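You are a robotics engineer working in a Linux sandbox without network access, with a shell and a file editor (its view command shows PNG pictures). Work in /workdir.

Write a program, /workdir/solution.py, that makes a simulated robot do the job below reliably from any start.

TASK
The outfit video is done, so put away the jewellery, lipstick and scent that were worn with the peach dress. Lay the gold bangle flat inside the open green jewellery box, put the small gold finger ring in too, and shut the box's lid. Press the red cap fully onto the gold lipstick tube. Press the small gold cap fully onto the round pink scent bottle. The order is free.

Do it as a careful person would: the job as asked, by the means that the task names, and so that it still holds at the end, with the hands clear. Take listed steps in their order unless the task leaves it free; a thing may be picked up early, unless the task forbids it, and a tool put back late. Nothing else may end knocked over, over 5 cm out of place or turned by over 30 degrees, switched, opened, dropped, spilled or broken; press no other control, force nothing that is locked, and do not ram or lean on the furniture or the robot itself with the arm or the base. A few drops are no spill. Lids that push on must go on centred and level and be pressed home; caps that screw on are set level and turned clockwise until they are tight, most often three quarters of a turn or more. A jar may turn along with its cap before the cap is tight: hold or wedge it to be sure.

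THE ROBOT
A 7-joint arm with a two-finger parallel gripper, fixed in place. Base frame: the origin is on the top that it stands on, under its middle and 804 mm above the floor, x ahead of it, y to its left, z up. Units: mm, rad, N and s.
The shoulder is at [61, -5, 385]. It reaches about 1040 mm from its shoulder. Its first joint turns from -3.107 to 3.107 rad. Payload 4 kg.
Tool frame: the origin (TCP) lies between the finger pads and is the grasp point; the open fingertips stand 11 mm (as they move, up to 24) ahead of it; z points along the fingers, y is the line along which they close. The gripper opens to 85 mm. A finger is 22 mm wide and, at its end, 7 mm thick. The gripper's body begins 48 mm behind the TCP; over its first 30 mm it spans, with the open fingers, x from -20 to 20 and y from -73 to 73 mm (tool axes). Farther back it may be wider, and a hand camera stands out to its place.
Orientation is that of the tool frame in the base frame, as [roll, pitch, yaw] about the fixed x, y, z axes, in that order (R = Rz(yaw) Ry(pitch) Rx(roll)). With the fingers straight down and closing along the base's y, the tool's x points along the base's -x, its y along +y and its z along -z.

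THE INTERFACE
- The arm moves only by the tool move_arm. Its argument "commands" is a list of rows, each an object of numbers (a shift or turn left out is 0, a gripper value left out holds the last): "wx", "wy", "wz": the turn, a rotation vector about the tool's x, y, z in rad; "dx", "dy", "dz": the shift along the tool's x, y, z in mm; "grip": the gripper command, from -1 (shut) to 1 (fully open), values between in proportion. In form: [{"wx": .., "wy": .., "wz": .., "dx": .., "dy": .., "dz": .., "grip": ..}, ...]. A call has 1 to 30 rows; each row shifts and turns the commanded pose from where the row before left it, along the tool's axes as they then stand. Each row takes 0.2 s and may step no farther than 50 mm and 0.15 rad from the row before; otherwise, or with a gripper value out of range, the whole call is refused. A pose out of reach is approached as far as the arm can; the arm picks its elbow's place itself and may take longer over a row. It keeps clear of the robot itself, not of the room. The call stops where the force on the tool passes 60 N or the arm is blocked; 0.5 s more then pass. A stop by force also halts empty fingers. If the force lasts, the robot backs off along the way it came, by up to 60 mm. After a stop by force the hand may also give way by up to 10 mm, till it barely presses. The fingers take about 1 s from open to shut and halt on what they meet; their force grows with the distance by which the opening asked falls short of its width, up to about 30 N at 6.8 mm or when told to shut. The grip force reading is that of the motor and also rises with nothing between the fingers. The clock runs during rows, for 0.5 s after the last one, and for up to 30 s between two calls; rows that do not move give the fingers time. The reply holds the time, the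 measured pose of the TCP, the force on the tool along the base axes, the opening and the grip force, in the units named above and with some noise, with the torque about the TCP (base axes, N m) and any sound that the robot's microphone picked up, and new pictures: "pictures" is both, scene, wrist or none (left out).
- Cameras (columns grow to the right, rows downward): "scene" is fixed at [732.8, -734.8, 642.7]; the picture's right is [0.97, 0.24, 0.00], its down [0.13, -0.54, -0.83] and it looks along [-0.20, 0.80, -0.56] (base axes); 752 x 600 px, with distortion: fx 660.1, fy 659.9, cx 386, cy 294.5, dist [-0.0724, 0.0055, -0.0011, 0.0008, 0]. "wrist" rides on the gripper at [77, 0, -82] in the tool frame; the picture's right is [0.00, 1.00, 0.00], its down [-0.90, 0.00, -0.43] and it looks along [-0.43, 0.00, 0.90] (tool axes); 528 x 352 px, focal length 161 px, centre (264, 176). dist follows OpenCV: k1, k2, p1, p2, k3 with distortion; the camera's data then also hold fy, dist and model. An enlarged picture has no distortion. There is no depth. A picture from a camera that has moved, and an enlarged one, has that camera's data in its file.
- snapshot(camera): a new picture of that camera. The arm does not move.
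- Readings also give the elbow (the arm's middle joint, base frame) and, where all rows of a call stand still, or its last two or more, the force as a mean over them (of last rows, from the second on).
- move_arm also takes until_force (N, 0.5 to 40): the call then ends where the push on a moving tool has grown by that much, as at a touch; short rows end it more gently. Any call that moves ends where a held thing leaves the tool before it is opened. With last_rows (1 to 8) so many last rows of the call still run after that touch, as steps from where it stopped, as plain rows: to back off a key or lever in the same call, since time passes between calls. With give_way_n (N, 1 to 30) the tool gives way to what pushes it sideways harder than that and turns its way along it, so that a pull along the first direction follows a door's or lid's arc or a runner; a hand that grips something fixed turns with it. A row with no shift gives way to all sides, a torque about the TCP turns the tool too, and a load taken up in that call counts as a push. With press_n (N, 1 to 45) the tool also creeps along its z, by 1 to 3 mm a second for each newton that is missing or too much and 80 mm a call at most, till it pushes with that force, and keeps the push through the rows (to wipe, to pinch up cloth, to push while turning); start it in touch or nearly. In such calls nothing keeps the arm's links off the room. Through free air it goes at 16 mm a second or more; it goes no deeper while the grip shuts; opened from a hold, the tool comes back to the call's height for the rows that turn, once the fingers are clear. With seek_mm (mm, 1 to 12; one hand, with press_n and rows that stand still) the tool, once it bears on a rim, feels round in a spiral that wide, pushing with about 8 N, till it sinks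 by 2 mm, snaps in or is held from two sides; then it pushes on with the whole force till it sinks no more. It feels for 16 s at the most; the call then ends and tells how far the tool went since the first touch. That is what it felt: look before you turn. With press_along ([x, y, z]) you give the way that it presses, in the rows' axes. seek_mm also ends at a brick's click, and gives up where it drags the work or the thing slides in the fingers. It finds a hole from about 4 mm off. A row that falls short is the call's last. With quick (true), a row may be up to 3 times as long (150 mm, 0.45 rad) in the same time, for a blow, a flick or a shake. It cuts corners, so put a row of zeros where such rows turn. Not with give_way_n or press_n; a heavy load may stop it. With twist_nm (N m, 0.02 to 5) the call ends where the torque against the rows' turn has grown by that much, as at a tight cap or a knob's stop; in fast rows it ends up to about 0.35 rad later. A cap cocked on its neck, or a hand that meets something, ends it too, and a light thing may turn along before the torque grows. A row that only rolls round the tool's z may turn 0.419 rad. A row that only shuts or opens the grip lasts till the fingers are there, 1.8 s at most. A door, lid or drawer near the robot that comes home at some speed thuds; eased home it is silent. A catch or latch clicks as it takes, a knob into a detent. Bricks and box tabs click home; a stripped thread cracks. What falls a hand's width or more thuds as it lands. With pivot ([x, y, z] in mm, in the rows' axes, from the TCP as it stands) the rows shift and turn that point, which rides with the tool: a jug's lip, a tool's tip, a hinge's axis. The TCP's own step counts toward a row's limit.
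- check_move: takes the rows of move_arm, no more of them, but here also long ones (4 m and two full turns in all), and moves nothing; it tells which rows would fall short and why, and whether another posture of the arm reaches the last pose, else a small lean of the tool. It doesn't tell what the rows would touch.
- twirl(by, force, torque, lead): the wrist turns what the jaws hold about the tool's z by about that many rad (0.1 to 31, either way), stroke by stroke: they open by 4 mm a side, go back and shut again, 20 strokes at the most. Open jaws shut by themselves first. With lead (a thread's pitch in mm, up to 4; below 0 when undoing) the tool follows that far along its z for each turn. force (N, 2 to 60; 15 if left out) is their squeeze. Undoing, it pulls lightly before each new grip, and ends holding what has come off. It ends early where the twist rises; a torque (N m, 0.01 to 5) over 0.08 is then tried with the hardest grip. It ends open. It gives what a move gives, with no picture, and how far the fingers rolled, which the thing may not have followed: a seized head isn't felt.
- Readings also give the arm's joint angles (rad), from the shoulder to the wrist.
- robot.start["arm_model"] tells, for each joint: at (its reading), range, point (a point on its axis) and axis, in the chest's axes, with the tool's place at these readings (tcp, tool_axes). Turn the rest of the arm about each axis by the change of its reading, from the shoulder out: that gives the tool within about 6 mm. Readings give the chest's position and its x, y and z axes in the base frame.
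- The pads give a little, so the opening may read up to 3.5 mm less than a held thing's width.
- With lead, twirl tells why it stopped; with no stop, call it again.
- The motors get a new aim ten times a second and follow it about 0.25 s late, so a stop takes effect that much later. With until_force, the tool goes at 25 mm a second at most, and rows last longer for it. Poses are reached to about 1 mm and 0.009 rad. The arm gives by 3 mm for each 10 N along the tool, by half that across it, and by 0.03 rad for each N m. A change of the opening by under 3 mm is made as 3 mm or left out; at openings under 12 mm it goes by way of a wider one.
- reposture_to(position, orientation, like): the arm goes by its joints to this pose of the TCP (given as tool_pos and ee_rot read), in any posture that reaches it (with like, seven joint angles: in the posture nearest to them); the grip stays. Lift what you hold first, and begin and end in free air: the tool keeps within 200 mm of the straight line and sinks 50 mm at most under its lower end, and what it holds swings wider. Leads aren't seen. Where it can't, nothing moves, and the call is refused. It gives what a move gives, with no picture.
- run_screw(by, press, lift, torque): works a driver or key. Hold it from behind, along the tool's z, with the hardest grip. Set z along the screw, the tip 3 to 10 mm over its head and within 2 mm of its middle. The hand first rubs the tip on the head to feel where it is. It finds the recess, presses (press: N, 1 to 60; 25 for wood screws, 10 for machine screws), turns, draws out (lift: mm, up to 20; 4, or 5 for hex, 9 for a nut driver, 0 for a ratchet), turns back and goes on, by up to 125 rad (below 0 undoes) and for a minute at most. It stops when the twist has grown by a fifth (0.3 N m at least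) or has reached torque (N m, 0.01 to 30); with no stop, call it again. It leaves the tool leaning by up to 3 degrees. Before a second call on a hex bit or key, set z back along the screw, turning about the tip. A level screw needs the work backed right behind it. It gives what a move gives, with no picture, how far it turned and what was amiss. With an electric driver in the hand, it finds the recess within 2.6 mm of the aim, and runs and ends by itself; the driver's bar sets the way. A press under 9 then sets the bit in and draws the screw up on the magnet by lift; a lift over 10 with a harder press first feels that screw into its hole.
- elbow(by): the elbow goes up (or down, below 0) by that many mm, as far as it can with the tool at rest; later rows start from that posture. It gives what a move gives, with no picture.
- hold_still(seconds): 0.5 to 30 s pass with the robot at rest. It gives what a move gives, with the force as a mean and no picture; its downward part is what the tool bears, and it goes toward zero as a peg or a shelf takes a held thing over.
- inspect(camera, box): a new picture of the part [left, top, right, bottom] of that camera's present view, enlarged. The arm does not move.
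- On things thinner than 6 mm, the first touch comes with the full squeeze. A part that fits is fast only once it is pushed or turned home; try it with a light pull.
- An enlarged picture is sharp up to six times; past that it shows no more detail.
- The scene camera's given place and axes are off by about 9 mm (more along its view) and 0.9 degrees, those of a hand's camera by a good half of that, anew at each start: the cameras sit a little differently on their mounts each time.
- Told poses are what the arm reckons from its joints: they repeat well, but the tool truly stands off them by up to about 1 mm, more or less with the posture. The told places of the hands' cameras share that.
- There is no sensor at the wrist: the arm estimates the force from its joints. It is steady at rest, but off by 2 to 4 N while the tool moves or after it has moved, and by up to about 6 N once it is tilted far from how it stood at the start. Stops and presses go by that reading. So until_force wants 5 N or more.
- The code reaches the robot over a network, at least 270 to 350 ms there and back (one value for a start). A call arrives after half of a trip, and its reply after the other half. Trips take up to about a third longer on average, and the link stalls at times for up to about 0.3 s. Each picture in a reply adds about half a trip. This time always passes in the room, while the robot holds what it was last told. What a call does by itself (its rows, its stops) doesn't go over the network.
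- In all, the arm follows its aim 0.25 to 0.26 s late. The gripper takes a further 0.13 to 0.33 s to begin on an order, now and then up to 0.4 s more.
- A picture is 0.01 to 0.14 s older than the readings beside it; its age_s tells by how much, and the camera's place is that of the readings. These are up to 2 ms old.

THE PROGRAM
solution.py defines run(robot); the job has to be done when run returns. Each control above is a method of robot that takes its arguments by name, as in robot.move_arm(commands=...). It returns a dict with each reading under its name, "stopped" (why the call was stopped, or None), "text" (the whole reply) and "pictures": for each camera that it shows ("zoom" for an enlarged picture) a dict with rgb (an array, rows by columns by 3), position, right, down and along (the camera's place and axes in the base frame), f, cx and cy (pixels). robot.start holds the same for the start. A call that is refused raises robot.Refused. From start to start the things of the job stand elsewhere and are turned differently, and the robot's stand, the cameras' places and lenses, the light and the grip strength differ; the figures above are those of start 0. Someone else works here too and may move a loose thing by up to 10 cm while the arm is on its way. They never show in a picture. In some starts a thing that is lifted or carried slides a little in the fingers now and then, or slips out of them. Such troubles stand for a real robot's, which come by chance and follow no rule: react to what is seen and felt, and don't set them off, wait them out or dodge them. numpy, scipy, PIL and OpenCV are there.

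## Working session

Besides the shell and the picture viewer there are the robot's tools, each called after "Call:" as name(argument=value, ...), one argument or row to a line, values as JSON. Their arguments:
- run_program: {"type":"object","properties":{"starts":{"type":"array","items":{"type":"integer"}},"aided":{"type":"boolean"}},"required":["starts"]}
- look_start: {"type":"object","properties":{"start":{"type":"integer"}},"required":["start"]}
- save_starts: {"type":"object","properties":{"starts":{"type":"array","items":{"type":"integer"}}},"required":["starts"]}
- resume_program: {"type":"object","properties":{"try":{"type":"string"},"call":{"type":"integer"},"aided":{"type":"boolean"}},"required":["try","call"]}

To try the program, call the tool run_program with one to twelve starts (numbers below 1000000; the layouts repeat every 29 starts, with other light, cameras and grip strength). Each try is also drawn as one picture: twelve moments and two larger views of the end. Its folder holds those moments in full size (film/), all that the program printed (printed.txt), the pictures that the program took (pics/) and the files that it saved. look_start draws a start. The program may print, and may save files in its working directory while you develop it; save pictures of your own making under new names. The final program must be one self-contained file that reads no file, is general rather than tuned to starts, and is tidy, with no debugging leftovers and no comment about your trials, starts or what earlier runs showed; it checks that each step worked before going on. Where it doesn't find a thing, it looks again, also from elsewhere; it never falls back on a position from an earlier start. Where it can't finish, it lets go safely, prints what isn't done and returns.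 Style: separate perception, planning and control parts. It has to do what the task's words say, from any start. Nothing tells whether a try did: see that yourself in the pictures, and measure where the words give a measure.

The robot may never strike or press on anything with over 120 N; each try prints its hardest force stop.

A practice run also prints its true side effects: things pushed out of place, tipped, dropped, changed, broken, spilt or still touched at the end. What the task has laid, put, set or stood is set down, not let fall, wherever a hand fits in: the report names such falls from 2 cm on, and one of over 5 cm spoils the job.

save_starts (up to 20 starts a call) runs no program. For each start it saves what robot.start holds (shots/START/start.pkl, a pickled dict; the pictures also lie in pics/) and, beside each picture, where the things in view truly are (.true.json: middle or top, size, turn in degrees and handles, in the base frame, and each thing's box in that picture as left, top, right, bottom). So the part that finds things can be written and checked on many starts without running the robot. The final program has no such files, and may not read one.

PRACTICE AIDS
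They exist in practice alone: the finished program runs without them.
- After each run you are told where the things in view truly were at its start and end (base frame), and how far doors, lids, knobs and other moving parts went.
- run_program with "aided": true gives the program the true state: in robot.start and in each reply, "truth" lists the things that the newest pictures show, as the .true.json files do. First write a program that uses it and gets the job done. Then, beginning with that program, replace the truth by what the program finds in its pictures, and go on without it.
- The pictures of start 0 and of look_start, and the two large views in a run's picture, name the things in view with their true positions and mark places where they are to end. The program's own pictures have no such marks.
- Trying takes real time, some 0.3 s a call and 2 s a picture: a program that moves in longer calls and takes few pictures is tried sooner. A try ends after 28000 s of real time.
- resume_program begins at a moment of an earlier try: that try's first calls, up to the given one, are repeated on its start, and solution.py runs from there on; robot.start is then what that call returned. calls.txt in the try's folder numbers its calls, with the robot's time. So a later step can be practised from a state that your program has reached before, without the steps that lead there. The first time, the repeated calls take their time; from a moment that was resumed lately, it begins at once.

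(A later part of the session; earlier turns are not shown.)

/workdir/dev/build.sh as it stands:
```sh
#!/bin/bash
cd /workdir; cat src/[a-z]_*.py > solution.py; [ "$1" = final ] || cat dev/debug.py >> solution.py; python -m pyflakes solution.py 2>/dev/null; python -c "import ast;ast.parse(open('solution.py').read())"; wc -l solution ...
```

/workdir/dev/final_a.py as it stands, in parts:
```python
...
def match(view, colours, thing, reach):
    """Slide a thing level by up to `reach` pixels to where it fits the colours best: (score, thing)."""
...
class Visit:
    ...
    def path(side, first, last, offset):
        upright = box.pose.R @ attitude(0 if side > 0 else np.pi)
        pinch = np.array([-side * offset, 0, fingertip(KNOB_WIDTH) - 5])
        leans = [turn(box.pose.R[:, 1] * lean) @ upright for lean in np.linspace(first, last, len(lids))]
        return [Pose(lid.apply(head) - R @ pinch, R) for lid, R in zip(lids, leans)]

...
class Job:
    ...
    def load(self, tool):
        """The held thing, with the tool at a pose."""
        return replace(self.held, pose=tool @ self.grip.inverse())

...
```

```bash
cd /workdir && cat dev/debug.py; awk '{print $1,$2,$4}' runs/043_start309/calls.txt | sed -n 30,100p | tr '\n' ';'; ls runs/043_start309 | head; ls runs/043_start309/pics | wc -l
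```

```text
# ---------------- dev only ----------------
import time as _time, traceback as _tb, pickle as _pk
_T0=_time.process_time()
_STATE={'n':0,'truth':{}}
_TN={BANGLE:'bangle',RING:'ring',BOX:'jewellery box',LIPSTICK:'red lipstick',RED_CAP:'red lipstick cap',BOTTLE:'rose scent bottle',GOLD_CAP:'rose scent cap'}
_LOG=open('log.txt','w')
def _log(*a): _LOG.write(' '.join(str(x) for x in a)+'\n'); _LOG.flush()
np.set_printoptions(precision=2,suppress=True,linewidth=200)
class _Spy:
    def __init__(s,r): s.r=r; s.start=r.start; s.Refused=r.Refused
    def __getattr__(s,k):
        f=getattr(s.r,k)
        def g(**kw):
            r=f(**kw); _STATE['n']+=1
            for t in r.get('truth') or []:
                if 'centre' in t and t['name'] in _TN.values():
                    o=_STATE['truth'].get(t['name'])
                    if o and not (_STATE.get('job') and _STATE['job'].held and _TN[_STATE['job'].held.name]==t['name']) and (np.linalg.norm(np.subtract(o[0]['centre'],t['centre']))>2.5 or abs(o[0].get('tilt',0)-t.get('tilt',0))>3): _log('   #%d TRUTH'%_STATE['n'],t['name'],o[0]['centre'],'(#%d)'%o[1],'->',t['centre'],'tilt',t.get('tilt'))
                    _STATE['truth'][t['name']]=(t,_STATE['n'])
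            job=_STATE.get('job')
            if job and job.held and 'tool_pos' in r:
                e=_STATE['truth'].get(_TN[job.held.name])
                if e and e[1]==_STATE['n']:
                    rel=tool_pose(r).local(e[0]['centre']); o=_STATE.get('rel')
                    if o is None or o[0]!=len(job.vacated) or np.linalg.norm(rel-o[1])>1.8: _log('   #%d REL'%_STATE['n'],job.held.name,rel,'believed',job.load(ORIGIN).middle,'tilt',e[0].get('tilt'),'' if o is None or o[0]!=len(job.vacated) else 'SLID'); _STATE['rel']=(len(job.vacated),rel)
            if k in('move_arm','elbow','reposture_to','hold_still'):
                c=kw.get('commands',[{}]); _log('   #%d'%_STATE['n'],'t',r['time'],'rows',len(c) if k=='move_arm' else k,'g=%.2f'%c[0]['grip'] if 'grip' in c[0] else '', 'F' if 'until_force' in kw else '',r['tool_pos'],r['ee_rot'],'f',r['ft_force'],'w',r['grip_width'],'q',np.round(r['joint angles'],1),r.get('heard') or '',(r['stopped'] or '')[:200])
            return r
        return g
def _err(t):
    e=_STATE['truth'].get(_TN[t.name])
    if not e or e[1]<_STATE['n']-1: return ''
    c=np.array(e[0]['centre']); m=t.pose.apply(UP*25) if t.name==BOX else t.middle
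    return 'ERR %s tilt %s'%(m-c,e[0].get('tilt'))
def _overlay(view,t,tag,screens=()):
    im=view.rgb.copy(); o=trace(view,t,2.5,screens)
    if o:
        px=view.project(t.points()); pts=px[o.ends[:,0]]*(1-o.along[:,None])+px[o.ends[:,1]]*o.along[:,None]
        for p,s in zip(pts[::2],o.seen[::2]): cv2.circle(im,tuple(np.round(p*16).astype(int).tolist()),8,(0,255,0) if s else (0,0,255),-1,cv2.LINE_AA,4)
    cv2.imwrite('o%03d_%s.jpg'%(_STATE['n'],tag.replace(' ','')),im[:,:,::-1])
_fit=fit
def fit(views,thing,*a,**k):
    r=_fit(views,thing,*a,**k); inhand=np.linalg.norm(views[-1].pose.p)<130
    _log('   #%d fit'%_STATE['n'],thing.name,len(views),'sup %.2f'%r.support,r.thing.pose.p,'moved',r.thing.middle-thing.middle,'rot',np.degrees(Rotation.from_matrix(r.thing.pose.R@thing.pose.R.T).as_rotvec()),'lid %.1f'%np.degrees(r.thing.lid) if thing.name==BOX else '','INHAND' if inhand else _err(r.thing))
    _overlay(views[-1],r.thing,thing.name,a[2] if len(a)>2 else ()); return r
_interpret=interpret
def interpret(views,*a):
    global fit
    f=fit; fit=_fit
    try: t=_interpret(views,*a)
    finally: fit=f
    _pk.dump(([(v.rgb,v.pose.p,v.pose.R,v.f,v.centre) for v in views],a[0],a[1][0].name,[(g.pose.p,g.pose.R) for g in a[1]],[(g.name,g.pose.p,g.pose.R,g.lid) for g in a[2]],_STATE['truth'].get(_TN[a[1][0].name])),open('i%03d.pkl'%_STATE['n'],'wb'))
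    _log('   #%d interpret'%_STATE['n'],t and (t.middle,'axis',t.axis,_err(t)))
    if t: _overlay(views[-1],t,'i'+t.name)
    return t
_detect=detect
def detect(view,colours,guesses,*a,**k):
    r=_detect(view,colours,guesses,*a,**k); _log('   #%d detect'%_STATE['n'],guesses[0].name,[(round(s,2),t.middle.round().tolist()) for s,t in r]); return r
_displaced=displaced
def displaced(view,thing,others):
    colours, scale = unexplained(view, others), view.f / view.depth(thing.middle)
    (here,near),(there,moved)=(match(view, colours, thing, int(reach * scale)) for reach in (12, 115))
    r=_displaced(view,thing,others)
    _log('   #%d watch'%_STATE['n'],thing.name,'here %.2f off %.0f there %.2f off %.0f'%(here,flat_distance(near.middle,thing.middle),there,flat_distance(moved.middle,thing.middle)),'ALARM %s'%moved.middle if r else ''); return r
_sm=solve_mount
def solve_mount(*a):
    r=_sm(*a); _log('mount',r[0].p,np.degrees(Rotation.from_matrix(r[0].R).as_rotvec()),r[1],r[2]); return r
def _wrap(cls,name):
    f=getattr(cls,name)
    def g(self,*a,**k):
        if isinstance(self,Job): _STATE['job']=self
        _log('>',name,*[x for x in a if isinstance(x,str)],'#%d cpu %.0f'%(_STATE['n'],_time.process_time()-_T0))
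        try: r=f(self,*a,**k)
        except Setback as e: _log('<',name,'SETBACK',e); raise
        except Exception: _log('<',name,'CRASH',_tb.format_exc()); raise
        if isinstance(r,str): _log('<',name,r)
        return r
    setattr(cls,name,g)
for _n in ['locate','search','measure','calibrate','take','set_down','stow','shut_lid','cap','stand_up','put_back','put_on','seated','push_home','lay_again','sees_in_place','draw_out','bring','is_stowed','get_bearings','withdraw']: _wrap(Job,_n)
_wrap(Arm,'press')
def _wrapf(name):
    f=globals()[name]
    def g(*a,**k):
        r=f(*a,**k); vs=(r or ()) if name=='plan_transfer' else (r[1] or ())
        for v in vs if len(a)<4 or name=='plan_transfer' else (): _log('   plan',name,v.pose.p,'twist %.2f tilt %.0f span %.0f'%(twist_of(v.pose),np.degrees(np.arccos(min(1,-v.pose.R[2,2]))),np.linalg.norm(wrist_of(v.pose)-SHOULDER)),'cost %.2f'%r[0] if name!='plan_transfer' else '')
        return r
    globals()[name]=g
_wrapf('plan_transfer'); _wrapf('plan_righting')
_run=run
def run(robot):
    try: _run(_Spy(robot))
    except Exception: _log(_tb.format_exc()); print(_tb.format_exc()[-600:])
    _log('END #%d cpu %.0f'%(_STATE['n'],_time.process_time()-_T0))
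30 60.5 inspect;31 65.1 move_arm;32 65.4 inspect;33 70.0 move_arm;34 70.3 inspect;35 72.7 move_arm;36 73.0 inspect;37 77.2 move_arm;38 77.6 inspect;39 80.4 move_arm;40 80.7 inspect;41 84.2 move_arm;42 84.5 inspect;43 88.4 move_arm;44 88.7 inspect;45 92.5 move_arm;46 92.8 inspect;47 97.6 move_arm;48 97.9 inspect;49 103.7 move_arm;50 105.1 move_arm;51 115.7 reposture_to;52 116.0 inspect;53 116.5 inspect;54 117.0 inspect;55 117.5 inspect;56 130.2 move_arm;57 134.4 move_arm;58 134.8 inspect;59 136.3 inspect;60 140.4 move_arm;61 140.7 inspect;62 141.2 inspect;63 144.7 move_arm;64 145.0 inspect;65 145.4 inspect;66 148.7 move_arm;67 149.0 inspect;68 149.5 inspect;69 155.4 move_arm;70 155.7 inspect;71 156.2 inspect;72 159.1 move_arm;73 159.5 inspect;74 159.9 inspect;75 163.9 move_arm;76 164.2 inspect;77 164.7 inspect;78 171.3 move_arm;79 171.6 inspect;80 174.1 move_arm;81 174.4 inspect;82 179.1 move_arm;83 179.4 inspect;84 184.0 move_arm;85 184.3 inspect;86 186.8 move_arm;87 187.1 inspect;88 191.3 move_arm;89 191.7 inspect;90 194.5 move_arm;91 194.8 inspect;92 198.2 move_arm;93 198.6 inspect;94 201.8 move_arm;95 202.1 inspect;96 205.2 move_arm;97 205.5 inspect;98 210.3 move_arm;99 210.6 inspect;100 217.1 move_arm;calls.txt
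film
film.png
pics
printed.txt
solution.py
336
```

```bash
cd /workdir && dev/build.sh
```

```text
2185 solution.py
```

Call:
run_program(
  starts=[304,309],
  aided=true,
)

```text
start 304: the program ran to its end; ended at 1620 s after 823 calls; force stops 0; side effects: none; picture: runs/044_start304/film.png
truly, at the start (base frame, mm): bangle middle [800.0, -308.0, -1.0], turned -71.0 degrees; jewellery box top [616.0, -91.0, 2.0], turned -126.0 degrees; ring middle [619.0, -317.0, -2.0], turned 123.0 degrees; jewellery box middle [616.0, -91.0, 21.0], turned -126.0 degrees; jewellery box lid middle [576.0, -148.0, 105.0], turned to 100.0 degrees (shut 0.0, open 100.0); red lipstick middle [150.0, 332.0, 28.0], turned -72.0 degrees; rose scent bottle middle [659.0, -253.0, 31.0], turned 48.0 degrees; red lipstick cap middle [240.0, 212.0, 16.0], turned 135.0 degrees
truly, at the end (base frame, mm): bangle middle [635.0, -108.0, 5.0], turned -129.0 degrees; jewellery box top [616.0, -91.0, 2.0], turned -126.0 degrees; ring middle [619.0, -317.0, -2.0], turned 123.0 degrees; jewellery box middle [616.0, -91.0, 21.0], turned -126.0 degrees; jewellery box lid middle [576.0, -148.0, 105.0], turned to 100.0 degrees (shut 0.0, open 100.0); red lipstick middle [151.0, 333.0, 28.0], turned -73.0 degrees; rose scent bottle middle [660.0, -253.0, 31.0], turned 49.0 degrees; rose scent cap middle [660.0, -253.0, 63.0], turned -148.0 degrees; polish lid middle [339.0, -170.0, 11.0], turned 135.0 degrees; polish tin middle [339.0, -170.0, 4.0], turned 135.0 degrees; polish dauber middle [283.0, -99.0, 33.0], turned 135.0 degrees; shoe brush middle [230.0, -194.0, 16.0], turned 140.0 degrees
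truly, parts that move: jewellery box lid turns from 0 (shut) to 100 (open) degrees: 100 at the start, 100 to 100 on the way, 100 at the end; fourth bench drawer slides from 0 (shut) to 340 (open) mm: 0 at the start, 0 to 0 on the way, 0 at the end; second bench drawer slides from 0 (shut) to 340 (open) mm: 0 at the start, 0 to 0 on the way, 0 at the end; third bench drawer slides from 0 (shut) to 340 (open) mm: -0 at the start, -0 to -0 on the way, -0 at the end
Setback: the hand camera could not be calibrated.
Setback: the hand camera could not be calibrated.
Setback: the hand camera could not be calibrated.
Setback: the hand camera could not be calibrated.
Setback: the bangle is not where it was.
Setback: the bangle is not where it was.
Setback: the bangle is not where it was.
Setback: the bangle is not where it was.
Setback: the ring is not where it was.
Setback: the ring is not where it was.
Setback: the ring is not where it was.
Setback: the ring is not where it was.
Setback: the bangle is not where it was.
Setback: the bangle is not where it was.
Setback: the bangle is not where it was.
Setback: the bangle is not where it was.
Setback: the ring is not where it was.
Setback: the ring is not where it was.
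Setback: the ring is not where it was.
Setback: the ring is not where it was.
Setback: the bangle is not where it was.
Setback: the ring is not where it was.
Setback: the ring is not where it was.
Setback: the ring is not where it was.
Setback: the ring is not where it was.
Not done: the ring is not in the box; the lid is not shut.

start 309: the program ran to its end; ended at 618 s after 342 calls; force stops 0; side effects: none; picture: runs/044_start309/film.png
truly, at the start (base frame, mm): bangle middle [687.0, -229.0, -1.0], turned -112.0 degrees; jewellery box top [413.0, 163.0, 2.0], turned -53.0 degrees; ring middle [508.0, -177.0, -2.0], turned 93.0 degrees; jewellery box middle [413.0, 163.0, 21.0], turned -53.0 degrees; jewellery box lid middle [454.0, 107.0, 105.0], turned to 100.0 degrees (shut 0.0, open 100.0); red lipstick middle [547.0, 119.0, 28.0], turned 96.0 degrees; rose scent bottle middle [652.0, -95.0, 31.0], turned 31.0 degrees; red lipstick cap middle [311.0, 212.0, 16.0], turned 135.0 degrees
truly, at the end (base frame, mm): jewellery box middle [414.0, 161.0, 21.0], turned -53.0 degrees; jewellery box lid middle [412.0, 164.0, 52.0], turned to -0.0 degrees (shut 0.0, open 100.0); red lipstick middle [547.0, 120.0, 28.0], turned 96.0 degrees; rose scent bottle middle [652.0, -95.0, 31.0], turned 31.0 degrees; rose scent cap middle [652.0, -95.0, 63.0], turned 59.0 degrees; red lipstick cap middle [547.0, 120.0, 45.0], turned 75.0 degrees; polish dauber middle [354.0, -99.0, 33.0], turned 135.0 degrees; polish lid middle [410.0, -170.0, 11.0], turned 135.0 degrees; polish tin middle [410.0, -170.0, 4.0], turned 135.0 degrees
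truly, parts that move: jewellery box lid turns from 0 (shut) to 100 (open) degrees: 100 at the start, -0 to 100 on the way, -0 at the end; third bench drawer slides from 0 (shut) to 340 (open) mm: -0 at the start, -0 to -0 on the way, -0 at the end; second bench drawer slides from 0 (shut) to 340 (open) mm: 0 at the start, 0 to 0 on the way, 0 at the end; fourth bench drawer slides from 0 (shut) to 340 (open) mm: 0 at the start, 0 to 0 on the way, 0 at the end
Setback: the arm stopped in row 23: the arm was blocked (upper arm on something outside); the commanded pose is now the measured one.
All done.
```

```bash
cd /workdir; grep -v "^   #[0-9]* t " runs/044_start304/log.txt | head -75 | cut -c1-230; echo; grep -n "mount" runs/044_start304/log.txt | cut -c1-250
```

```text
> withdraw #0 cpu 0
> get_bearings #0 cpu 0
   #4 detect jewellery box [(0.78, [610.0, -102.0, 37.0]), (0.48, [557.0, -200.0, 37.0])]
   #4 detect scent bottle [(0.66, [660.0, -265.0, 33.0]), (0.23, [194.0, 304.0, 33.0]), (0.17, [230.0, 183.0, 33.0])]
   #4 detect lipstick [(0.81, [146.0, 309.0, 31.0]), (0.52, [771.0, -243.0, 31.0]), (0.34, [257.0, 191.0, 31.0])]
   #4 detect red cap [(0.8, [238.0, 190.0, 20.0])]
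   #4 detect bangle [(0.72, [801.0, -318.0, 3.0]), (0.27, [901.0, -228.0, 3.0]), (0.26, [311.0, 347.0, 3.0])]
   #4 detect gold cap [(0.86, [770.0, -244.0, 10.0]), (0.37, [278.0, 417.0, 10.0]), (0.33, [978.0, -269.0, 10.0])]
   #4 detect ring [(0.45, [621.0, -330.0, 2.0]), (0.3, [337.0, 344.0, 2.0]), (0.29, [264.0, 419.0, 2.0])]
> search jewellery box #5 cpu 7
   #8 detect jewellery box [(0.73, [609.0, -92.0, 37.0])]
   #9 fit jewellery box 1 sup 0.94 [617.63 -95.26 -16.61] moved [  8.41   0.47 -16.61] rot [ 0.    0.   -6.09] lid 101.8 ERR [  1.63  -4.26 -12.61] tilt 0
> search scent bottle #9 cpu 8
   #11 detect scent bottle [(0.59, [654.0, -258.0, 33.0])]
   #12 fit scent bottle 1 sup 0.98 [ 655.92 -257.66  -13.05] moved [  1.68  -0.7  -13.05] rot [0. 0. 0.]  ERR [ -3.08  -4.66 -10.85] tilt 0
> search lipstick #12 cpu 8
   #15 detect lipstick [(0.68, [151.0, 327.0, 31.0])]
   #16 fit lipstick 1 sup 0.96 [151.23 326.    -4.86] moved [-0.38 -1.21 -4.86] rot [0. 0. 0.]  ERR [ 1.23 -6.   -2.06] tilt 0
> search red cap #16 cpu 8
   #18 detect red cap [(0.66, [241.0, 208.0, 20.0])]
   #19 fit red cap 1 sup 0.99 [238.8  205.85  -6.5 ] moved [-1.57 -1.45 -6.5 ] rot [0. 0. 0.]  ERR [-1.2  -6.15 -2.9 ] tilt 0
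> search bangle #19 cpu 9
   #21 detect bangle [(0.75, [794.0, -313.0, 3.0])]
   #22 fit bangle 1 sup 0.94 [ 796.41 -314.66   -8.73] moved [ 2.28 -1.03 -8.73] rot [0. 0. 0.]  ERR [-3.59 -6.66 -4.93] tilt 0
> search ring #22 cpu 9
   #24 detect ring [(0.75, [616.0, -320.0, 2.0])]
   #25 fit ring 1 sup 1.00 [ 614.41 -319.3    -8.35] moved [-1.84  0.89 -8.35] rot [0. 0. 0.]  ERR [-4.59 -2.3  -4.45] tilt 0
> search gold cap #25 cpu 9
   #27 detect gold cap [(0.89, [767.0, -238.0, 10.0])]
   #28 fit gold cap 1 sup 1.00 [ 767.43 -238.35   -8.24] moved [ 1.05 -0.25 -8.24] rot [0. 0. 0.]  ERR [-3.57 -5.35 -4.99] tilt 0
> calibrate #28 cpu 9
   #30 fit ring 1 sup 1.00 [ 621.33 -312.47   -8.03] moved [ 1.23  1.61 -8.03] rot [0. 0. 0.]  ERR [ 2.33  4.53 -4.13] tilt 0
   #32 fit ring 1 sup 1.00 [ 621.46 -312.44   -8.58] moved [ 0.39  0.67 -8.58] rot [0. 0. 0.]  ERR [ 2.46  4.56 -4.68] tilt 0
   #34 fit ring 1 sup 0.98 [ 615.36 -319.18   -7.9 ] moved [-0.75  0.36 -7.9 ] rot [0. 0. 0.]  ERR [-3.64 -2.18 -4.  ] tilt 0
   #36 fit ring 1 sup 0.99 [ 622.57 -323.57   -8.51] moved [-0.31 -0.72 -8.51] rot [0. 0. 0.]  ERR [ 3.57 -6.57 -4.61] tilt 0
   #38 fit ring 1 sup 0.99 [ 621.27 -324.71   -8.42] moved [-0.89 -2.09 -8.42] rot [0. 0. 0.]  ERR [ 2.27 -7.71 -4.52] tilt 0
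   #40 fit ring 1 sup 0.99 [ 613.94 -319.27   -7.68] moved [-1.85  1.01 -7.68] rot [0. 0. 0.]  ERR [-5.06 -2.27 -3.78] tilt 0
   #42 fit ring 1 sup 1.00 [ 613.26 -320.07   -7.12] moved [-0.51 -2.47 -7.12] rot [0. 0. 0.]  ERR [-5.74 -3.07 -3.22] tilt 0
   #44 fit ring 1 sup 1.00 [ 614.27 -320.85   -6.6 ] moved [ 1.57  1.29 -6.6 ] rot [0. 0. 0.]  ERR [-4.73 -3.85 -2.7 ] tilt 0
   #46 fit ring 1 sup 0.99 [ 613.09 -323.35   -9.31] moved [ 1.45 -1.04 -9.31] rot [0. 0. 0.]  ERR [-5.91 -6.35 -5.41] tilt 0
   #48 fit ring 1 sup 1.00 [ 613.6  -318.53   -6.07] moved [-0.94  0.42 -6.07] rot [0. 0. 0.]  ERR [-5.4  -1.53 -2.17] tilt 0
   #50 fit ring 1 sup 1.00 [ 615.94 -316.12   -8.22] moved [ 0.25 -2.05 -8.22] rot [0. 0. 0.]  ERR [-3.06  0.88 -4.32] tilt 0
   #52 fit ring 1 sup 1.00 [ 617.52 -324.63   -8.67] moved [ 1.8   0.44 -8.67] rot [0. 0. 0.]  ERR [-1.48 -7.63 -4.77] tilt 0
mount [-4.56 -3.77 -3.03] [ 0.12  0.28 -0.36] [ 620.54 -319.18   -3.58] [0.07 0.13 1.6  2.69 1.23 0.15 0.2  0.29 3.85 1.67 1.19 0.12]
   #54 fit bangle 1 sup 0.86 [ 795.49 -310.09   -7.24] moved [-0.5  -3.07 -7.24] rot [0. 0. 0.]  ERR [-4.51 -2.09 -3.44] tilt 0
   #56 fit bangle 1 sup 0.89 [ 795.7  -310.19   -6.61] moved [ 1.43  1.78 -6.61] rot [0. 0. 0.]  ERR [-4.3  -2.19 -2.81] tilt 0
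   #58 fit bangle 1 sup 0.91 [ 796.27 -313.59   -8.63] moved [ 1.47 -0.89 -8.63] rot [0. 0. 0.]  ERR [-3.73 -5.59 -4.83] tilt 0
   #60 fit bangle 1 sup 0.90 [ 797.49 -306.48   -8.44] moved [ 0.16 -2.39 -8.44] rot [0. 0. 0.]  ERR [-2.51  1.52 -4.64] tilt 0
   #62 fit bangle 1 sup 0.92 [ 800.56 -314.35   -8.15] moved [ 1.72  0.94 -8.15] rot [0. 0. 0.]  ERR [ 0.56 -6.35 -4.35] tilt 0
   #64 fit gold cap 1 sup 0.99 [ 765.94 -236.14   -6.26] moved [-0.01 -2.08 -6.26] rot [0. 0. 0.]  ERR [-5.06 -3.14 -3.01] tilt 0
   #66 fit gold cap 1 sup 1.00 [ 766.28 -236.61   -4.88] moved [ 0.85  1.31 -4.88] rot [0. 0. 0.]  ERR [-4.72 -3.61 -1.63] tilt 0
   #68 fit gold cap 1 sup 0.99 [ 767.33 -239.34   -8.69] moved [ 1.46 -0.73 -8.69] rot [0. 0. 0.]  ERR [-3.67 -6.34 -5.44] tilt 0
   #70 fit gold cap 1 sup 0.96 [ 767.82 -232.48   -8.04] moved [ 0.38 -1.2  -8.04] rot [0. 0. 0.]  ERR [-3.18  0.52 -4.79] tilt 0
   #72 fit gold cap 1 sup 1.00 [ 771.29 -239.91   -7.93] moved [ 1.67  1.1  -7.93] rot [0. 0. 0.]  ERR [ 0.29 -6.91 -4.68] tilt 0
< calibrate SETBACK the hand camera could not be calibrated
< get_bearings SETBACK the hand camera could not be calibrated
> withdraw #72 cpu 11
> get_bearings #72 cpu 11
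   #76 detect jewellery box [(0.78, [610.0, -102.0, 37.0]), (0.48, [557.0, -200.0, 37.0])]
   #76 detect scent bottle [(0.65, [660.0, -265.0, 33.0]), (0.24, [194.0, 304.0, 33.0]), (0.16, [230.0, 182.0, 33.0])]
   #76 detect lipstick [(0.82, [146.0, 309.0, 31.0]), (0.53, [771.0, -243.0, 31.0]), (0.34, [257.0, 191.0, 31.0])]
   #76 detect red cap [(0.8, [238.0, 190.0, 20.0])]
   #76 detect bangle [(0.7, [801.0, -317.0, 3.0]), (0.26, [311.0, 347.0, 3.0]), (0.26, [900.0, -228.0, 3.0])]
   #76 detect gold cap [(0.87, [770.0, -244.0, 10.0]), (0.36, [276.0, 417.0, 10.0]), (0.34, [588.0, 112.0, 10.0])]
   #76 detect ring [(0.41, [621.0, -330.0, 2.0]), (0.31, [264.0, 419.0, 2.0]), (0.3, [337.0, 345.0, 2.0])]
> search jewellery box #77 cpu 19
   #79 detect jewellery box [(0.73, [608.0, -96.0, 37.0])]
   #80 fit jewellery box 1 sup 0.94 [617.72 -95.6  -16.96] moved [  8.45  -1.22 -16.96] rot [ 0.    0.   -6.11] lid 101.9 ERR [  1.72  -4.6  -12.96] tilt 0
> search scent bottle #80 cpu 20
   #82 detect scent bottle [(0.55, [655.0, -256.0, 33.0])]
   #83 fit scent bottle 1 sup 0.97 [ 654.83 -254.97   -4.28] moved [-0.87  0.24 -4.28] rot [0. 0. 0.]  ERR [-4.17 -1.97 -2.08] tilt 0
> search lipstick #83 cpu 20
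   #86 detect lipstick [(0.68, [151.0, 327.0, 31.0]), (0.12, [220.0, 403.0, 31.0]), (0.12, [167.0, 458.0, 31.0])]
   #87 fit lipstick 1 sup 0.97 [150.89 325.85  -5.48] moved [-0.67 -1.8  -5.48] rot [0. 0. 0.]  ERR [ 0.89 -6.15 -2.68] tilt 0
> search red cap #87 cpu 20

66:mount [-4.56 -3.77 -3.03] [ 0.12  0.28 -0.36] [ 620.54 -319.18   -3.58] [0.07 0.13 1.6  2.69 1.23 0.15 0.2  0.29 3.85 1.67 1.19 0.12]
154:mount [-3.2  -2.39 -3.5 ] [ 0.37  0.07 -0.36] [ 620.09 -319.33   -2.64] [0.15 0.18 2.47 3.77 1.8  0.26 0.25 0.22 3.4  1.23 1.08 0.11]
240:mount [-5.31 -3.28 -4.42] [ 0.12  0.34 -0.15] [ 620.39 -318.62   -3.79] [0.16 0.09 1.26 2.62 1.17 0.04 1.03 0.16 3.46 1.   1.33 0.1 ]
327:mount [-3.49 -2.22 -4.36] [ 0.28  0.13 -0.33] [ 619.77 -318.84   -2.03] [0.26 0.11 1.96 3.43 1.31 0.12 0.09 0.38 3.35 0.94 0.62 0.29]
```

```bash
cd /workdir && awk '/> calibrate/{f=1} f{print} /blocked/{n++; if(n>=2) exit}' runs/044_start309/log.txt | grep -v "fit " | cut -c1-220 | head -40; grep -n mount runs/044_start309/log.txt
```

```text
> calibrate #26 cpu 13
   #27 t 57.1 rows 26   [521.3, -169.7, 202.2] [-3.14, -0.004, -2.071] f [-0.4, 2.1, -0.7] w 30.4 q [ 0.2  0.9  1.   1.7 -0.8  1.1 -1. ]  
   #29 t 59.8 rows 7   [535.1, -144.7, 332.2] [3.138, -0.002, -2.072] f [0.1, 2.5, -0.9] w 30.4 q [ 0.3  0.7  1.1  1.5 -0.6  1.4 -1.2]  
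   #31 t 64.8 rows 18   [477.8, -164.0, 331.5] [-3.136, 0.002, -0.375] f [0.4, -0.1, -0.7] w 30.4 q [ 0.1  0.5  0.8  1.6 -0.3  1.2  0.3]  
   #33 t 69.7 rows 18   [506.6, -217.6, 331.9] [3.14, 0.003, 1.326] f [0.7, 1.2, -0.7] w 30.4 q [-0.3  0.5  0.3  1.4 -0.2  1.2  1.9]  
   #35 t 72.5 rows 7   [513.3, -187.8, 201.8] [3.14, -0.005, 1.325] f [0.4, 1.5, -1.3] w 30.4 q [-0.2  0.7  0.3  1.7 -0.2  0.9  1.9]  
   #37 t 77.0 rows 16   [507.1, -175.7, 192.2] [3.14, 0.0, -0.378] f [0.2, 1.0, -0.2] w 30.4 q [ 0.1  0.7  0.7  1.7 -0.6  0.9  0.5]  
   #39 t 80.2 rows 9   [446.3, -55.0, 201.4] [3.139, -0.003, -0.368] f [0.9, 2.1, -1.4] w 30.4 q [ 0.4  0.6  0.8  2.  -0.6  0.8  0.4]  
   #41 t 83.9 rows 12   [379.7, -222.3, 201.8] [-3.141, -0.002, -0.377] f [-0.2, 0.9, -0.1] w 30.4 q [-0.1  0.6  0.8  2.  -0.6  0.8  0.8]  
   #43 t 88.0 rows 11   [426.7, -144.7, 199.6] [-3.142, -0.441, -0.375] f [0.5, 0.5, -2.1] w 30.4 q [-0.9  0.5 -0.6  2.4 -1.2 -0.3  1.2]  
   #45 t 92.0 rows 9   [460.4, -156.1, 213.9] [-3.14, 0.248, -0.372] f [0.8, 2.2, -1.4] w 30.4 q [-0.9  0.9 -0.9  1.6 -2.5 -1.3  2.6]  
   #47 t 97.1 rows 19   [479.4, -59.8, 203.8] [-3.14, -0.304, -1.274] f [-0.9, 0.6, 0.4] w 30.4 q [-0.2  0.6 -0.4  2.  -2.3 -0.8  1.1]  
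   #49 t 103.1 rows 26   [420.5, -219.3, 204.4] [3.136, -0.297, 0.292] f [0.0, 0.9, -0.2] w 30.4 q [-1.5  1.  -1.4  2.1 -2.  -0.8  3.1]  stopped in row 23: the arm was blocked (upper arm on something outside); the comman
< calibrate SETBACK the arm stopped in row 23: the arm was blocked (upper arm on something outside); the commanded pose is now the measured one
130:mount [3.9  2.79 4.66] [-0.28 -0.37 -0.07] [ 508.51 -178.09   -2.54] [0.03 0.36 0.1  0.06 0.2  0.12 0.48 0.12 0.67 0.21 0.24 0.12]
```

```bash
cd /workdir && ls runs/044_start304/pics | sed -n 20,30p; cat runs/044_start304/pics/030_zoom.json 2>/dev/null | head -c 900; echo; for d in runs/03[0-9]_* runs/04[0-9]_*; do [ -f $d/log.txt ] && echo -n "$(basename $d) " && grep -m1 "^mount" $d/log.txt | sed 's/.*\] \[//' ; done | awk 'NF>3' | awk '{m=0;s=0;n=0;for(i=2;i<=NF;i++){v=$i+0; if(v>m)m=v; if(v>=1.1)s++; n++} printf "%s n%d max%.1f out%d; ", $1,n,m,s}' | fold -w 200
```

```text
015_zoom.png
019_zoom.json
019_zoom.png
020_zoom.json
020_zoom.png
022_zoom.json
022_zoom.png
023_zoom.json
023_zoom.png
027_zoom.json
027_zoom.png
{"position": [679.1, -364.1, 326.2], "right": [-0.5073, -0.8618, 0.0056], "down": [-0.7756, 0.4594, 0.433], "along": [-0.3756, 0.2152, -0.9015], "f": 344.9, "cx": 265.1, "cy": 261.9, "age_s": 0.021}
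030_start139 n12 max0.5 out0; 030_start144 n12 max0.3 out0; 030_start146 n12 max0.4 out0; 030_start147 n12 max0.4 out0; 030_start156 n12 max0.4 out0; 030_start157 n12 max0.3 out0; 030_start159 n12 max
0.5 out0; 030_start160 n11 max0.2 out0; 030_start161 n12 max0.6 out0; 030_start162 n12 max0.4 out0; 030_start164 n13 max0.2 out0; 030_start173 n12 max0.5 out0; 031_start0 n14 max40.0 out3; 040_start8 
n12 max1.3 out2; 041_start131 n11 max0.2 out0; 041_start8 n11 max1.2 out1; 042_start144 n13 max0.5 out0; 042_start156 n12 max0.2 out0; 042_start157 n13 max0.4 out0; 042_start160 n11 max0.2 out0; 042_s
tart177 n12 max0.3 out0; 042_start182 n11 max0.3 out0; 042_start186 n12 max0.4 out0; 042_start189 n11 max0.3 out0; 042_start193 n12 max0.4 out0; 042_start202 n12 max0.4 out0; 044_start304 n12 max3.9 o
ut6; 044_start309 n12 max0.7 out0; 
```

```bash
cd /workdir && grep -n "fit ring 2\|fit bangle 2" runs/044_start304/log.txt | head -12 | cut -c1-200; awk '/> calibrate/{f=1} f{print} /^mount/{exit}' runs/044_start304/log.txt | grep " t " | cut -c1-200; grep -n "Pose\b" src/b_shapes.py | head -20; sed -n 1,75p src/b_shapes.py
```

```text
376:   #300 fit bangle 2 sup 0.13 [ 801.26 -311.39   -1.74] moved [ 7.9   1.58 -1.74] rot [0. 0. 0.]  ERR [ 1.26 -3.39  2.06] tilt 0
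408:   #316 fit bangle 2 sup 0.07 [ 800.42 -311.55   -0.57] moved [ 6.76  1.92 -0.57] rot [0. 0. 0.]  ERR [ 0.42 -3.55  3.23] tilt 0
440:   #332 fit bangle 2 sup 0.16 [ 804.   -315.77   -5.68] moved [10.23 -1.91 -5.68] rot [0. 0. 0.]  ERR [ 4.   -7.77 -1.88] tilt 0
472:   #348 fit bangle 2 sup 0.08 [ 800.16 -311.53    0.05] moved [6.43 2.2  0.05] rot [0. 0. 0.]  ERR [ 0.16 -3.53  3.85] tilt 0
505:   #364 fit ring 2 sup 0.65 [ 618.99 -325.14   -6.52] moved [-1.64 -0.41 -6.52] rot [0. 0. 0.]  ERR [-0.01 -8.14 -2.62] tilt 0
541:   #383 fit ring 2 sup 0.98 [ 617.36 -325.2    -5.69] moved [-1.68 -0.11 -5.69] rot [0. 0. 0.]  ERR [-1.64 -8.2  -1.79] tilt 0
578:   #403 fit ring 2 sup 0.98 [ 619.67 -324.63   -8.15] moved [-2.09 -1.26 -8.15] rot [0. 0. 0.]  ERR [ 0.67 -7.63 -4.25] tilt 0
613:   #421 fit ring 2 sup 1.00 [ 616.45 -324.49   -7.32] moved [-2.05 -0.07 -7.32] rot [0. 0. 0.]  ERR [-2.55 -7.49 -3.42] tilt 0
821:   #558 fit bangle 2 sup 0.12 [ 800.93 -311.3    -1.17] moved [ 7.47  1.97 -1.17] rot [0. 0. 0.]  ERR [ 0.93 -3.3   2.63] tilt 0
853:   #574 fit bangle 2 sup 0.08 [ 799.87 -311.17    0.13] moved [6.06 2.12 0.13] rot [0. 0. 0.]  ERR [-0.13 -3.17  3.93] tilt 0
885:   #590 fit bangle 2 sup 0.90 [ 807.46 -312.91   -4.76] moved [ 6.11 -2.27 -4.76] rot [0. 0. 0.]  ERR [ 7.46 -4.91 -0.96] tilt 0
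922:   #611 fit bangle 2 sup 0.86 [ 807.34 -312.52   -4.66] moved [ 6.09 -2.49 -4.66] rot [0. 0. 0.]  ERR [ 7.34 -4.52 -0.86] tilt 0
   #29 t 59.2 rows 22   [622.4, -312.9, 202.1] [3.142, -0.003, -2.223] f [-0.4, 1.3, -1.6] w 30.0 q [-0.2  1.1  0.8  1.  -0.7  1.3 -1.4]  
   #31 t 61.9 rows 7   [639.6, -288.5, 332.5] [-3.141, -0.003, -2.22] f [-0.7, 0.3, -0.3] w 30.0 q [-0.2  1.   0.8  0.7 -0.7  1.7 -1.5]  
   #33 t 66.9 rows 18   [582.1, -300.2, 331.6] [-3.138, 0.0, -0.525] f [0.0, -0.2, -1.3] w 30.0 q [-0.3  0.8  0.6  1.  -0.4  1.5  0.2]  
   #35 t 71.8 rows 18   [599.8, -357.6, 332.0] [-3.141, 0.002, 1.176] f [-0.5, 0.7, -1.3] w 30.0 q [-0.5  0.9  0.2  0.7 -0.1  1.6  1.8]  
   #37 t 74.6 rows 7   [612.7, -329.4, 202.0] [3.14, -0.004, 1.182] f [-0.4, 0.5, -1.6] w 30.0 q [-0.5  1.   0.2  1.  -0.2  1.2  1.8]  
   #39 t 79.1 rows 16   [608.0, -314.7, 192.4] [3.137, -0.002, -0.525] f [-0.8, -0.6, -1.6] w 30.0 q [-0.3  1.   0.6  1.  -0.5  1.2  0.3]  
   #41 t 82.2 rows 8   [565.7, -187.5, 202.8] [-3.14, 0.002, -0.527] f [-1.4, 0.6, -1.1] w 30.0 q [-0.   0.8  0.6  1.5 -0.5  1.   0.2]  
   #43 t 85.7 rows 11   [476.0, -344.5, 201.1] [-3.14, 0.002, -0.519] f [0.2, 0.5, 0.2] w 30.0 q [-0.4  0.8  0.6  1.5 -0.5  1.   0.5]  
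   #45 t 89.0 rows 10   [533.2, -272.3, 200.0] [-3.141, -0.454, -0.523] f [-1.8, 0.5, -1.3] w 30.0 q [-0.3  0.6  0.3  2.  -0.8  0.2  0.7]  
   #47 t 92.2 rows 9   [564.3, -290.8, 212.6] [3.136, 0.251, -0.524] f [-0.1, 0.6, -1.1] w 30.0 q [-0.3  1.   0.5  0.9 -0.4  1.6  0.2]  
   #49 t 97.4 rows 18   [597.9, -196.4, 204.5] [-3.137, -0.297, -1.426] f [-0.2, 0.5, -0.5] w 30.0 q [ 0.3  0.9  0.9  1.5 -0.5  0.9 -0.8]  
   #51 t 104.2 rows 26   [499.5, -366.3, 203.3] [-3.141, -0.295, 0.375] f [-0.3, 0.7, 0.2] w 30.0 q [-0.9  0.8 -0.1  1.5 -0.3  0.8  1.4]  
27:class Pose:
39:        return Pose(self.p + by, self.R)
42:        return Pose(-self.R.T @ self.p, self.R.T)
45:        return Pose(self.apply(other.p), self.R @ other.R)
48:ORIGIN = Pose(np.zeros(3), np.eye(3))
52:    return Pose(np.asarray(place, float), turn(UP * yaw))
56:    return Pose(np.array(reading["tool_pos"], float), Rotation.from_euler("xyz", reading["ee_rot"]).as_matrix())
130:    pose: Pose
153:        return self.pose @ Pose(HINGE - swing @ HINGE, swing)
191:        pose = Pose(self.middle + by[:3] + swing @ (self.pose.p - self.middle), swing @ self.pose.R)
# ======================================================================================
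# Geometry, and the shapes of the things and of the hand
# ======================================================================================

def turn(vector):
    return Rotation.from_rotvec(vector).as_matrix()


def angle_between(a, b):
    """The size of the turn from one orientation to another."""
    return Rotation.from_matrix(a.T @ b).magnitude()


def wrap(angle):
    return (angle + np.pi) % (2 * np.pi) - np.pi


def bearing(angle):
    return np.array([np.cos(angle), np.sin(angle), 0.0])


def flat_distance(a, b):
    return float(np.hypot(a[0] - b[0], a[1] - b[1]))


@dataclass(frozen=True)
class Pose:
    """A place and an orientation, whose columns are the axes."""
    p: np.ndarray
    R: np.ndarray

    def apply(self, points):
        return np.asarray(points) @ self.R.T + self.p

    def local(self, points):
        return (np.asarray(points) - self.p) @ self.R

    def shifted(self, by):
        return Pose(self.p + by, self.R)

    def inverse(self):
        return Pose(-self.R.T @ self.p, self.R.T)

    def __matmul__(self, other):
        return Pose(self.apply(other.p), self.R @ other.R)


ORIGIN = Pose(np.zeros(3), np.eye(3))


def level(place, yaw=0.0):
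    return Pose(np.asarray(place, float), turn(UP * yaw))


def tool_pose(reading):
    return Pose(np.array(reading["tool_pos"], float), Rotation.from_euler("xyz", reading["ee_rot"]).as_matrix())


def lathe(*profile):
    """Points of a round solid about z, from its (radius, height) pairs."""
    circle = np.array([bearing(a) for a in np.linspace(0, 2 * np.pi, 40, endpoint=False)])
    return np.vstack([circle * radius + UP * height for radius, height in profile])


def block(low, high, bevel=0.0):
    """Corner points of a block with bevelled edges."""
    corners = np.array(list(itertools.product(*zip(low, high))), float)
    inward = np.sign(corners.mean(0) - corners) * bevel
    return np.vstack([corners + inward * (1 - axis) for axis in np.eye(3)])


def hoop_pieces(radius, wire, pieces):
    """Convex pieces of a hoop that lies on z = 0."""
    around = np.linspace(0, 2 * np.pi, 12, endpoint=False)
    cuts = [np.outer(radius + wire * np.cos(around), bearing(a)) + np.outer(wire + wire * np.sin(around), UP)
```

```bash
cd /workdir && cat > dev/calset.py <<'EOF'
"""Collect first-calibration sightings from debug logs: (camera pose, fitted middle, joints, truth)."""
import sys,re,glob,json,pickle,os
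import numpy as np
from scipy.spatial.transform import Rotation as Ro
def vec(s): return np.array([float(x) for x in s.replace(',',' ').split()])
H={'ring':4.0,'bangle':5.6}
out={}
for d in sorted(glob.glob('runs/0[0-9][0-9]_start*')):
    if not os.path.exists(d+'/log.txt'): continue
    L=open(d+'/log.txt').read().split('\n')
    try: i=next(k for k,l in enumerate(L) if l.startswith('> calibrate'))
    except StopIteration: continue
    cams=[]
    for j in sorted(glob.glob(d+'/pics/*_zoom.json'))[:90]:
        c=json.load(open(j)); cams.append((np.array(c['position']),Ro.from_matrix(np.column_stack([c['right'],c['down'],c['along']])).as_matrix()))
    if not cams: continue
    S=[];tool=None;name=None;ok=False
    for l in L[i+1:]:
        if l.startswith('mount'): ok=True;break
        if l.startswith('<'): break
        m=re.match(r'\s+#\d+ t \S+ rows \d+\s+\[(.*?)\] \[(.*?)\].* q \[(.*?)\]',l)
        if m: tool=(vec(m[1]),Ro.from_euler('xyz',vec(m[2])).as_matrix(),vec(m[3]))
        m=re.match(r'\s+#\d+ fit (.*?) 1 sup (\S+) \[(.*?)\].*?(?:ERR \[(.*?)\].*)?$',l)
        if m and tool and float(m[2])>0.55:
            p=tool[0]+tool[1]@[77,0,-82]
            c=min(cams,key=lambda c:np.linalg.norm(c[0]-p)+100*np.linalg.norm(c[1][:,0]-tool[1][:,1]))
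            if np.linalg.norm(c[0]-p)<6: S.append(dict(name=m[1],cam=c,tool=tool,foot=vec(m[3]),err=vec(m[4]) if m[4] else None))
    if ok and len(S)>=6: out[os.path.basename(d)]=S
pickle.dump(out,open('dev/calset.pkl','wb'))
print(len(out),sorted({k.split('start')[1] for k in out},key=int))
EOF
python dev/calset.py
cat > dev/calfit.py <<'EOF'
import pickle,sys,numpy as np
from scipy.optimize import least_squares
from scipy.spatial.transform import Rotation as Ro
np.set_printoptions(precision=2,suppress=True,linewidth=200)
D=pickle.load(open('dev/calset.pkl','rb'))
HH={'ring':2.0,'bangle':2.8,'gold cap':10.25,'red cap':19.6}
def solve(S,spread,loss,tols=(2.0,0.3)):
    mids=[s['foot']+[0,0,HH[s['name']]] for s in S]
    uv=[(lambda l:l[:2]/l[2])((m-s['cam'][0])@s['cam'][1]) for m,s in zip(mids,S)]
    p0=np.mean(mids,0); p0[2]=HH[S[0]['name']]
    def misses(v):
        v=v*spread; o=[]
        for s,u in zip(S,uv):
            R=s['cam'][1]@Ro.from_rotvec(v[6:9]).as_matrix(); c=s['cam'][0]+s['cam'][1]@v[3:6]
            l=(p0+v[:3]-c)@R
            o.append((l[:2]/l[2]*(1+(v[9] if len(v)>9 else 0))-u)*l[2])
        return np.array(o)
    v=np.zeros(len(spread))
    for t in tols: v=least_squares(lambda v:np.append(misses(v)/t,v),v,loss=loss).x
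    return v*spread,p0+(v*spread)[:3],misses(v)
if __name__=='__main__':
    sp=np.array([30,30,10,5,5,8,.01,.01,.01])
    for k in sys.argv[1:]:
        S=D[k]; tr=np.mean([s['foot']+[0,0,HH[s['name']]]-s['err'] for s in S if s['err'] is not None],0)
        print(k,'truth',tr)
        for tag,a in (('cauchy',(sp,'cauchy')),('lsq',(sp,'linear')),('lsq+f',(np.append(sp,0.02),'linear'))):
            v,p,m=solve(S,*a); print(tag,'point',p-tr,'mount',v[3:6],np.degrees(v[6:9]),v[9:]*100,'\n   ',np.linalg.norm(m,axis=1))
EOF
python dev/calfit.py 044_start304 044_start309 040_start8
```

```text
126 ['0', '1', '5', '6', '8', '9', '10', '11', '12', '13', '14', '15', '16', '17', '18', '19', '20', '21', '23', '24', '25', '26', '28', '29', '30', '31', '32', '33', '36', '37', '44', '51', '52', '55', '56', '100', '101', '102', '103', '104', '105', '106', '107', '108', '109', '110', '111', '112', '113', '114', '115', '116', '117', '118', '119', '120', '121', '122', '123', '124', '125', '126', '127', '128', '129', '130', '131', '132', '133', '134', '135', '136', '137', '138', '139', '140', '141', '142', '143', '144', '145', '146', '147', '156', '157', '159', '160', '161', '162', '164', '173', '177', '182', '186', '189', '193', '202', '304']
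044_start304 truth [ 619.  -317.    -1.9]
cauchy point [ 1.53 -2.18 -1.58] mount [-4.52 -3.73 -3.  ] [ 0.13  0.28 -0.36] [] 
    [0.07 0.14 1.65 2.77 1.25 0.16 0.19 0.31 3.96 1.7  1.21 0.12]
lsq point [ 1.43 -1.97 -1.15] mount [-5.39 -5.68 -4.54] [-0.36  0.26  0.03] [] 
    [0.84 1.36 0.81 1.24 1.23 0.58 0.43 0.95 3.58 1.34 0.88 0.65]
lsq+f point [ 1.43 -1.96 -1.1 ] mount [-5.39 -6.52 -2.65] [-0.57  0.26  0.03] [-0.99] 
    [0.84 1.35 0.81 1.25 1.21 0.58 0.43 0.94 3.57 1.33 0.93 0.61]Traceback (most recent call last):
  File "/workdir/dev/calfit.py", line 24, in <module>
    S=D[k]; tr=np.mean([s['foot']+[0,0,HH[s['name']]]-s['err'] for s in S if s['err'] is not None],0)
      ~^^^
KeyError: '044_start309'
```

```bash
cd /workdir && ls shots | head -3 && python - <<'EOF'
import pickle,glob,numpy as np
np.set_printoptions(precision=3,suppress=True,linewidth=200)
f=sorted(glob.glob('shots/*/start.pkl'))[0]; s=pickle.load(open(f,'rb')); print(f, list(s)); print(s['arm_model'])
EOF
cat > dev/calall.py <<'EOF'
import sys; sys.path.insert(0,'dev')
from calfit import *
sp=np.array([30,30,10,5,5,8,.01,.01,.01]); seen={}
for k,S in D.items():
    n=k.split('start')[1]
    if len(S)>=11 and len({s['name'] for s in S})==1: seen[n]=k
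rows=[]
for n,k in seen.items():
    S=D[k]; v,p,m=solve(S,sp,'linear',(0.5,)); r=np.linalg.norm(m,axis=1)
    rows.append((np.sqrt(np.mean(r**2)),k,r.max()))
rows.sort(); print(len(rows)); print(np.percentile([r[0] for r in rows],[10,50,75,90,95,100])); print([(k,round(a,2),round(b,2)) for a,k,b in rows[-14:]])
EOF
python dev/calall.py
```

```text
0
1
10
shots/0/start.pkl ['stopped', 'text', 'time', 'tool_pos', 'ee_rot', 'ft_force', 'wrist_torque', 'grip_width', 'grasp_force', 'joint angles', 'elbow', 'chest position', 'chest axes', 'pictures', 'arm_model']
{'at': [0.26913, 0.42987, -0.45466, 1.48597, 0.19268, 1.27043, 2.39669], 'range': [[-3.05433, 3.05433], [-2.19911, 2.19911], [-3.05433, 3.05433], [0.03491, 2.53073], [-3.05433, 3.05433], [-2.04204, 2.04204], [-3.05433, 3.05433]], 'point': [[60.0, 0.0, -128.3], [61.4, -5.2, 0.0], [147.6, 12.0, 191.3], [228.2, 40.1, 383.7], [370.6, 179.9, 323.2], [444.8, 248.7, 291.8], [444.7, 248.8, 124.3]], 'axis': [[0.0, 0.0, 1.0], [-0.2659, 0.964, 0.0], [-0.4017, -0.1108, -0.909], [-0.6237, 0.76, 0.183], [-0.7022, -0.6475, 0.296], [-0.6779, 0.7352, 0.0], [0.0001, 0.0, 1.0]], 'slides': [False, False, False, False, False, False, False], 'tcp': [444.7, 248.8, -17.7], 'tool_axes': [[-1.0, -0.0001, 0.0001], [-0.0001, 1.0, 0.0], [-0.0001, 0.0, -1.0]]}
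98
[0.14 0.19 0.23 0.3  0.32 1.4 ]
[('023_start44', np.float64(0.26), np.float64(0.42)), ('030_start161', np.float64(0.29), np.float64(0.49)), ('027_start103', np.float64(0.3), np.float64(0.58)), ('025_start110', np.float64(0.3), np.float64(0.56)), ('010_start1', np.float64(0.3), np.float64(0.51)), ('017_start5', np.float64(0.31), np.float64(0.47)), ('030_start139', np.float64(0.31), np.float64(0.52)), ('023_start37', np.float64(0.31), np.float64(0.46)), ('019_start6', np.float64(0.32), np.float64(0.53)), ('025_start113', np.float64(0.32), np.float64(0.56)), ('024_start100', np.float64(0.33), np.float64(0.65)), ('021_start23', np.float64(0.39), np.float64(0.68)), ('041_start8', np.float64(0.58), np.float64(0.79)), ('044_start304', np.float64(1.4), np.float64(3.59))]
```

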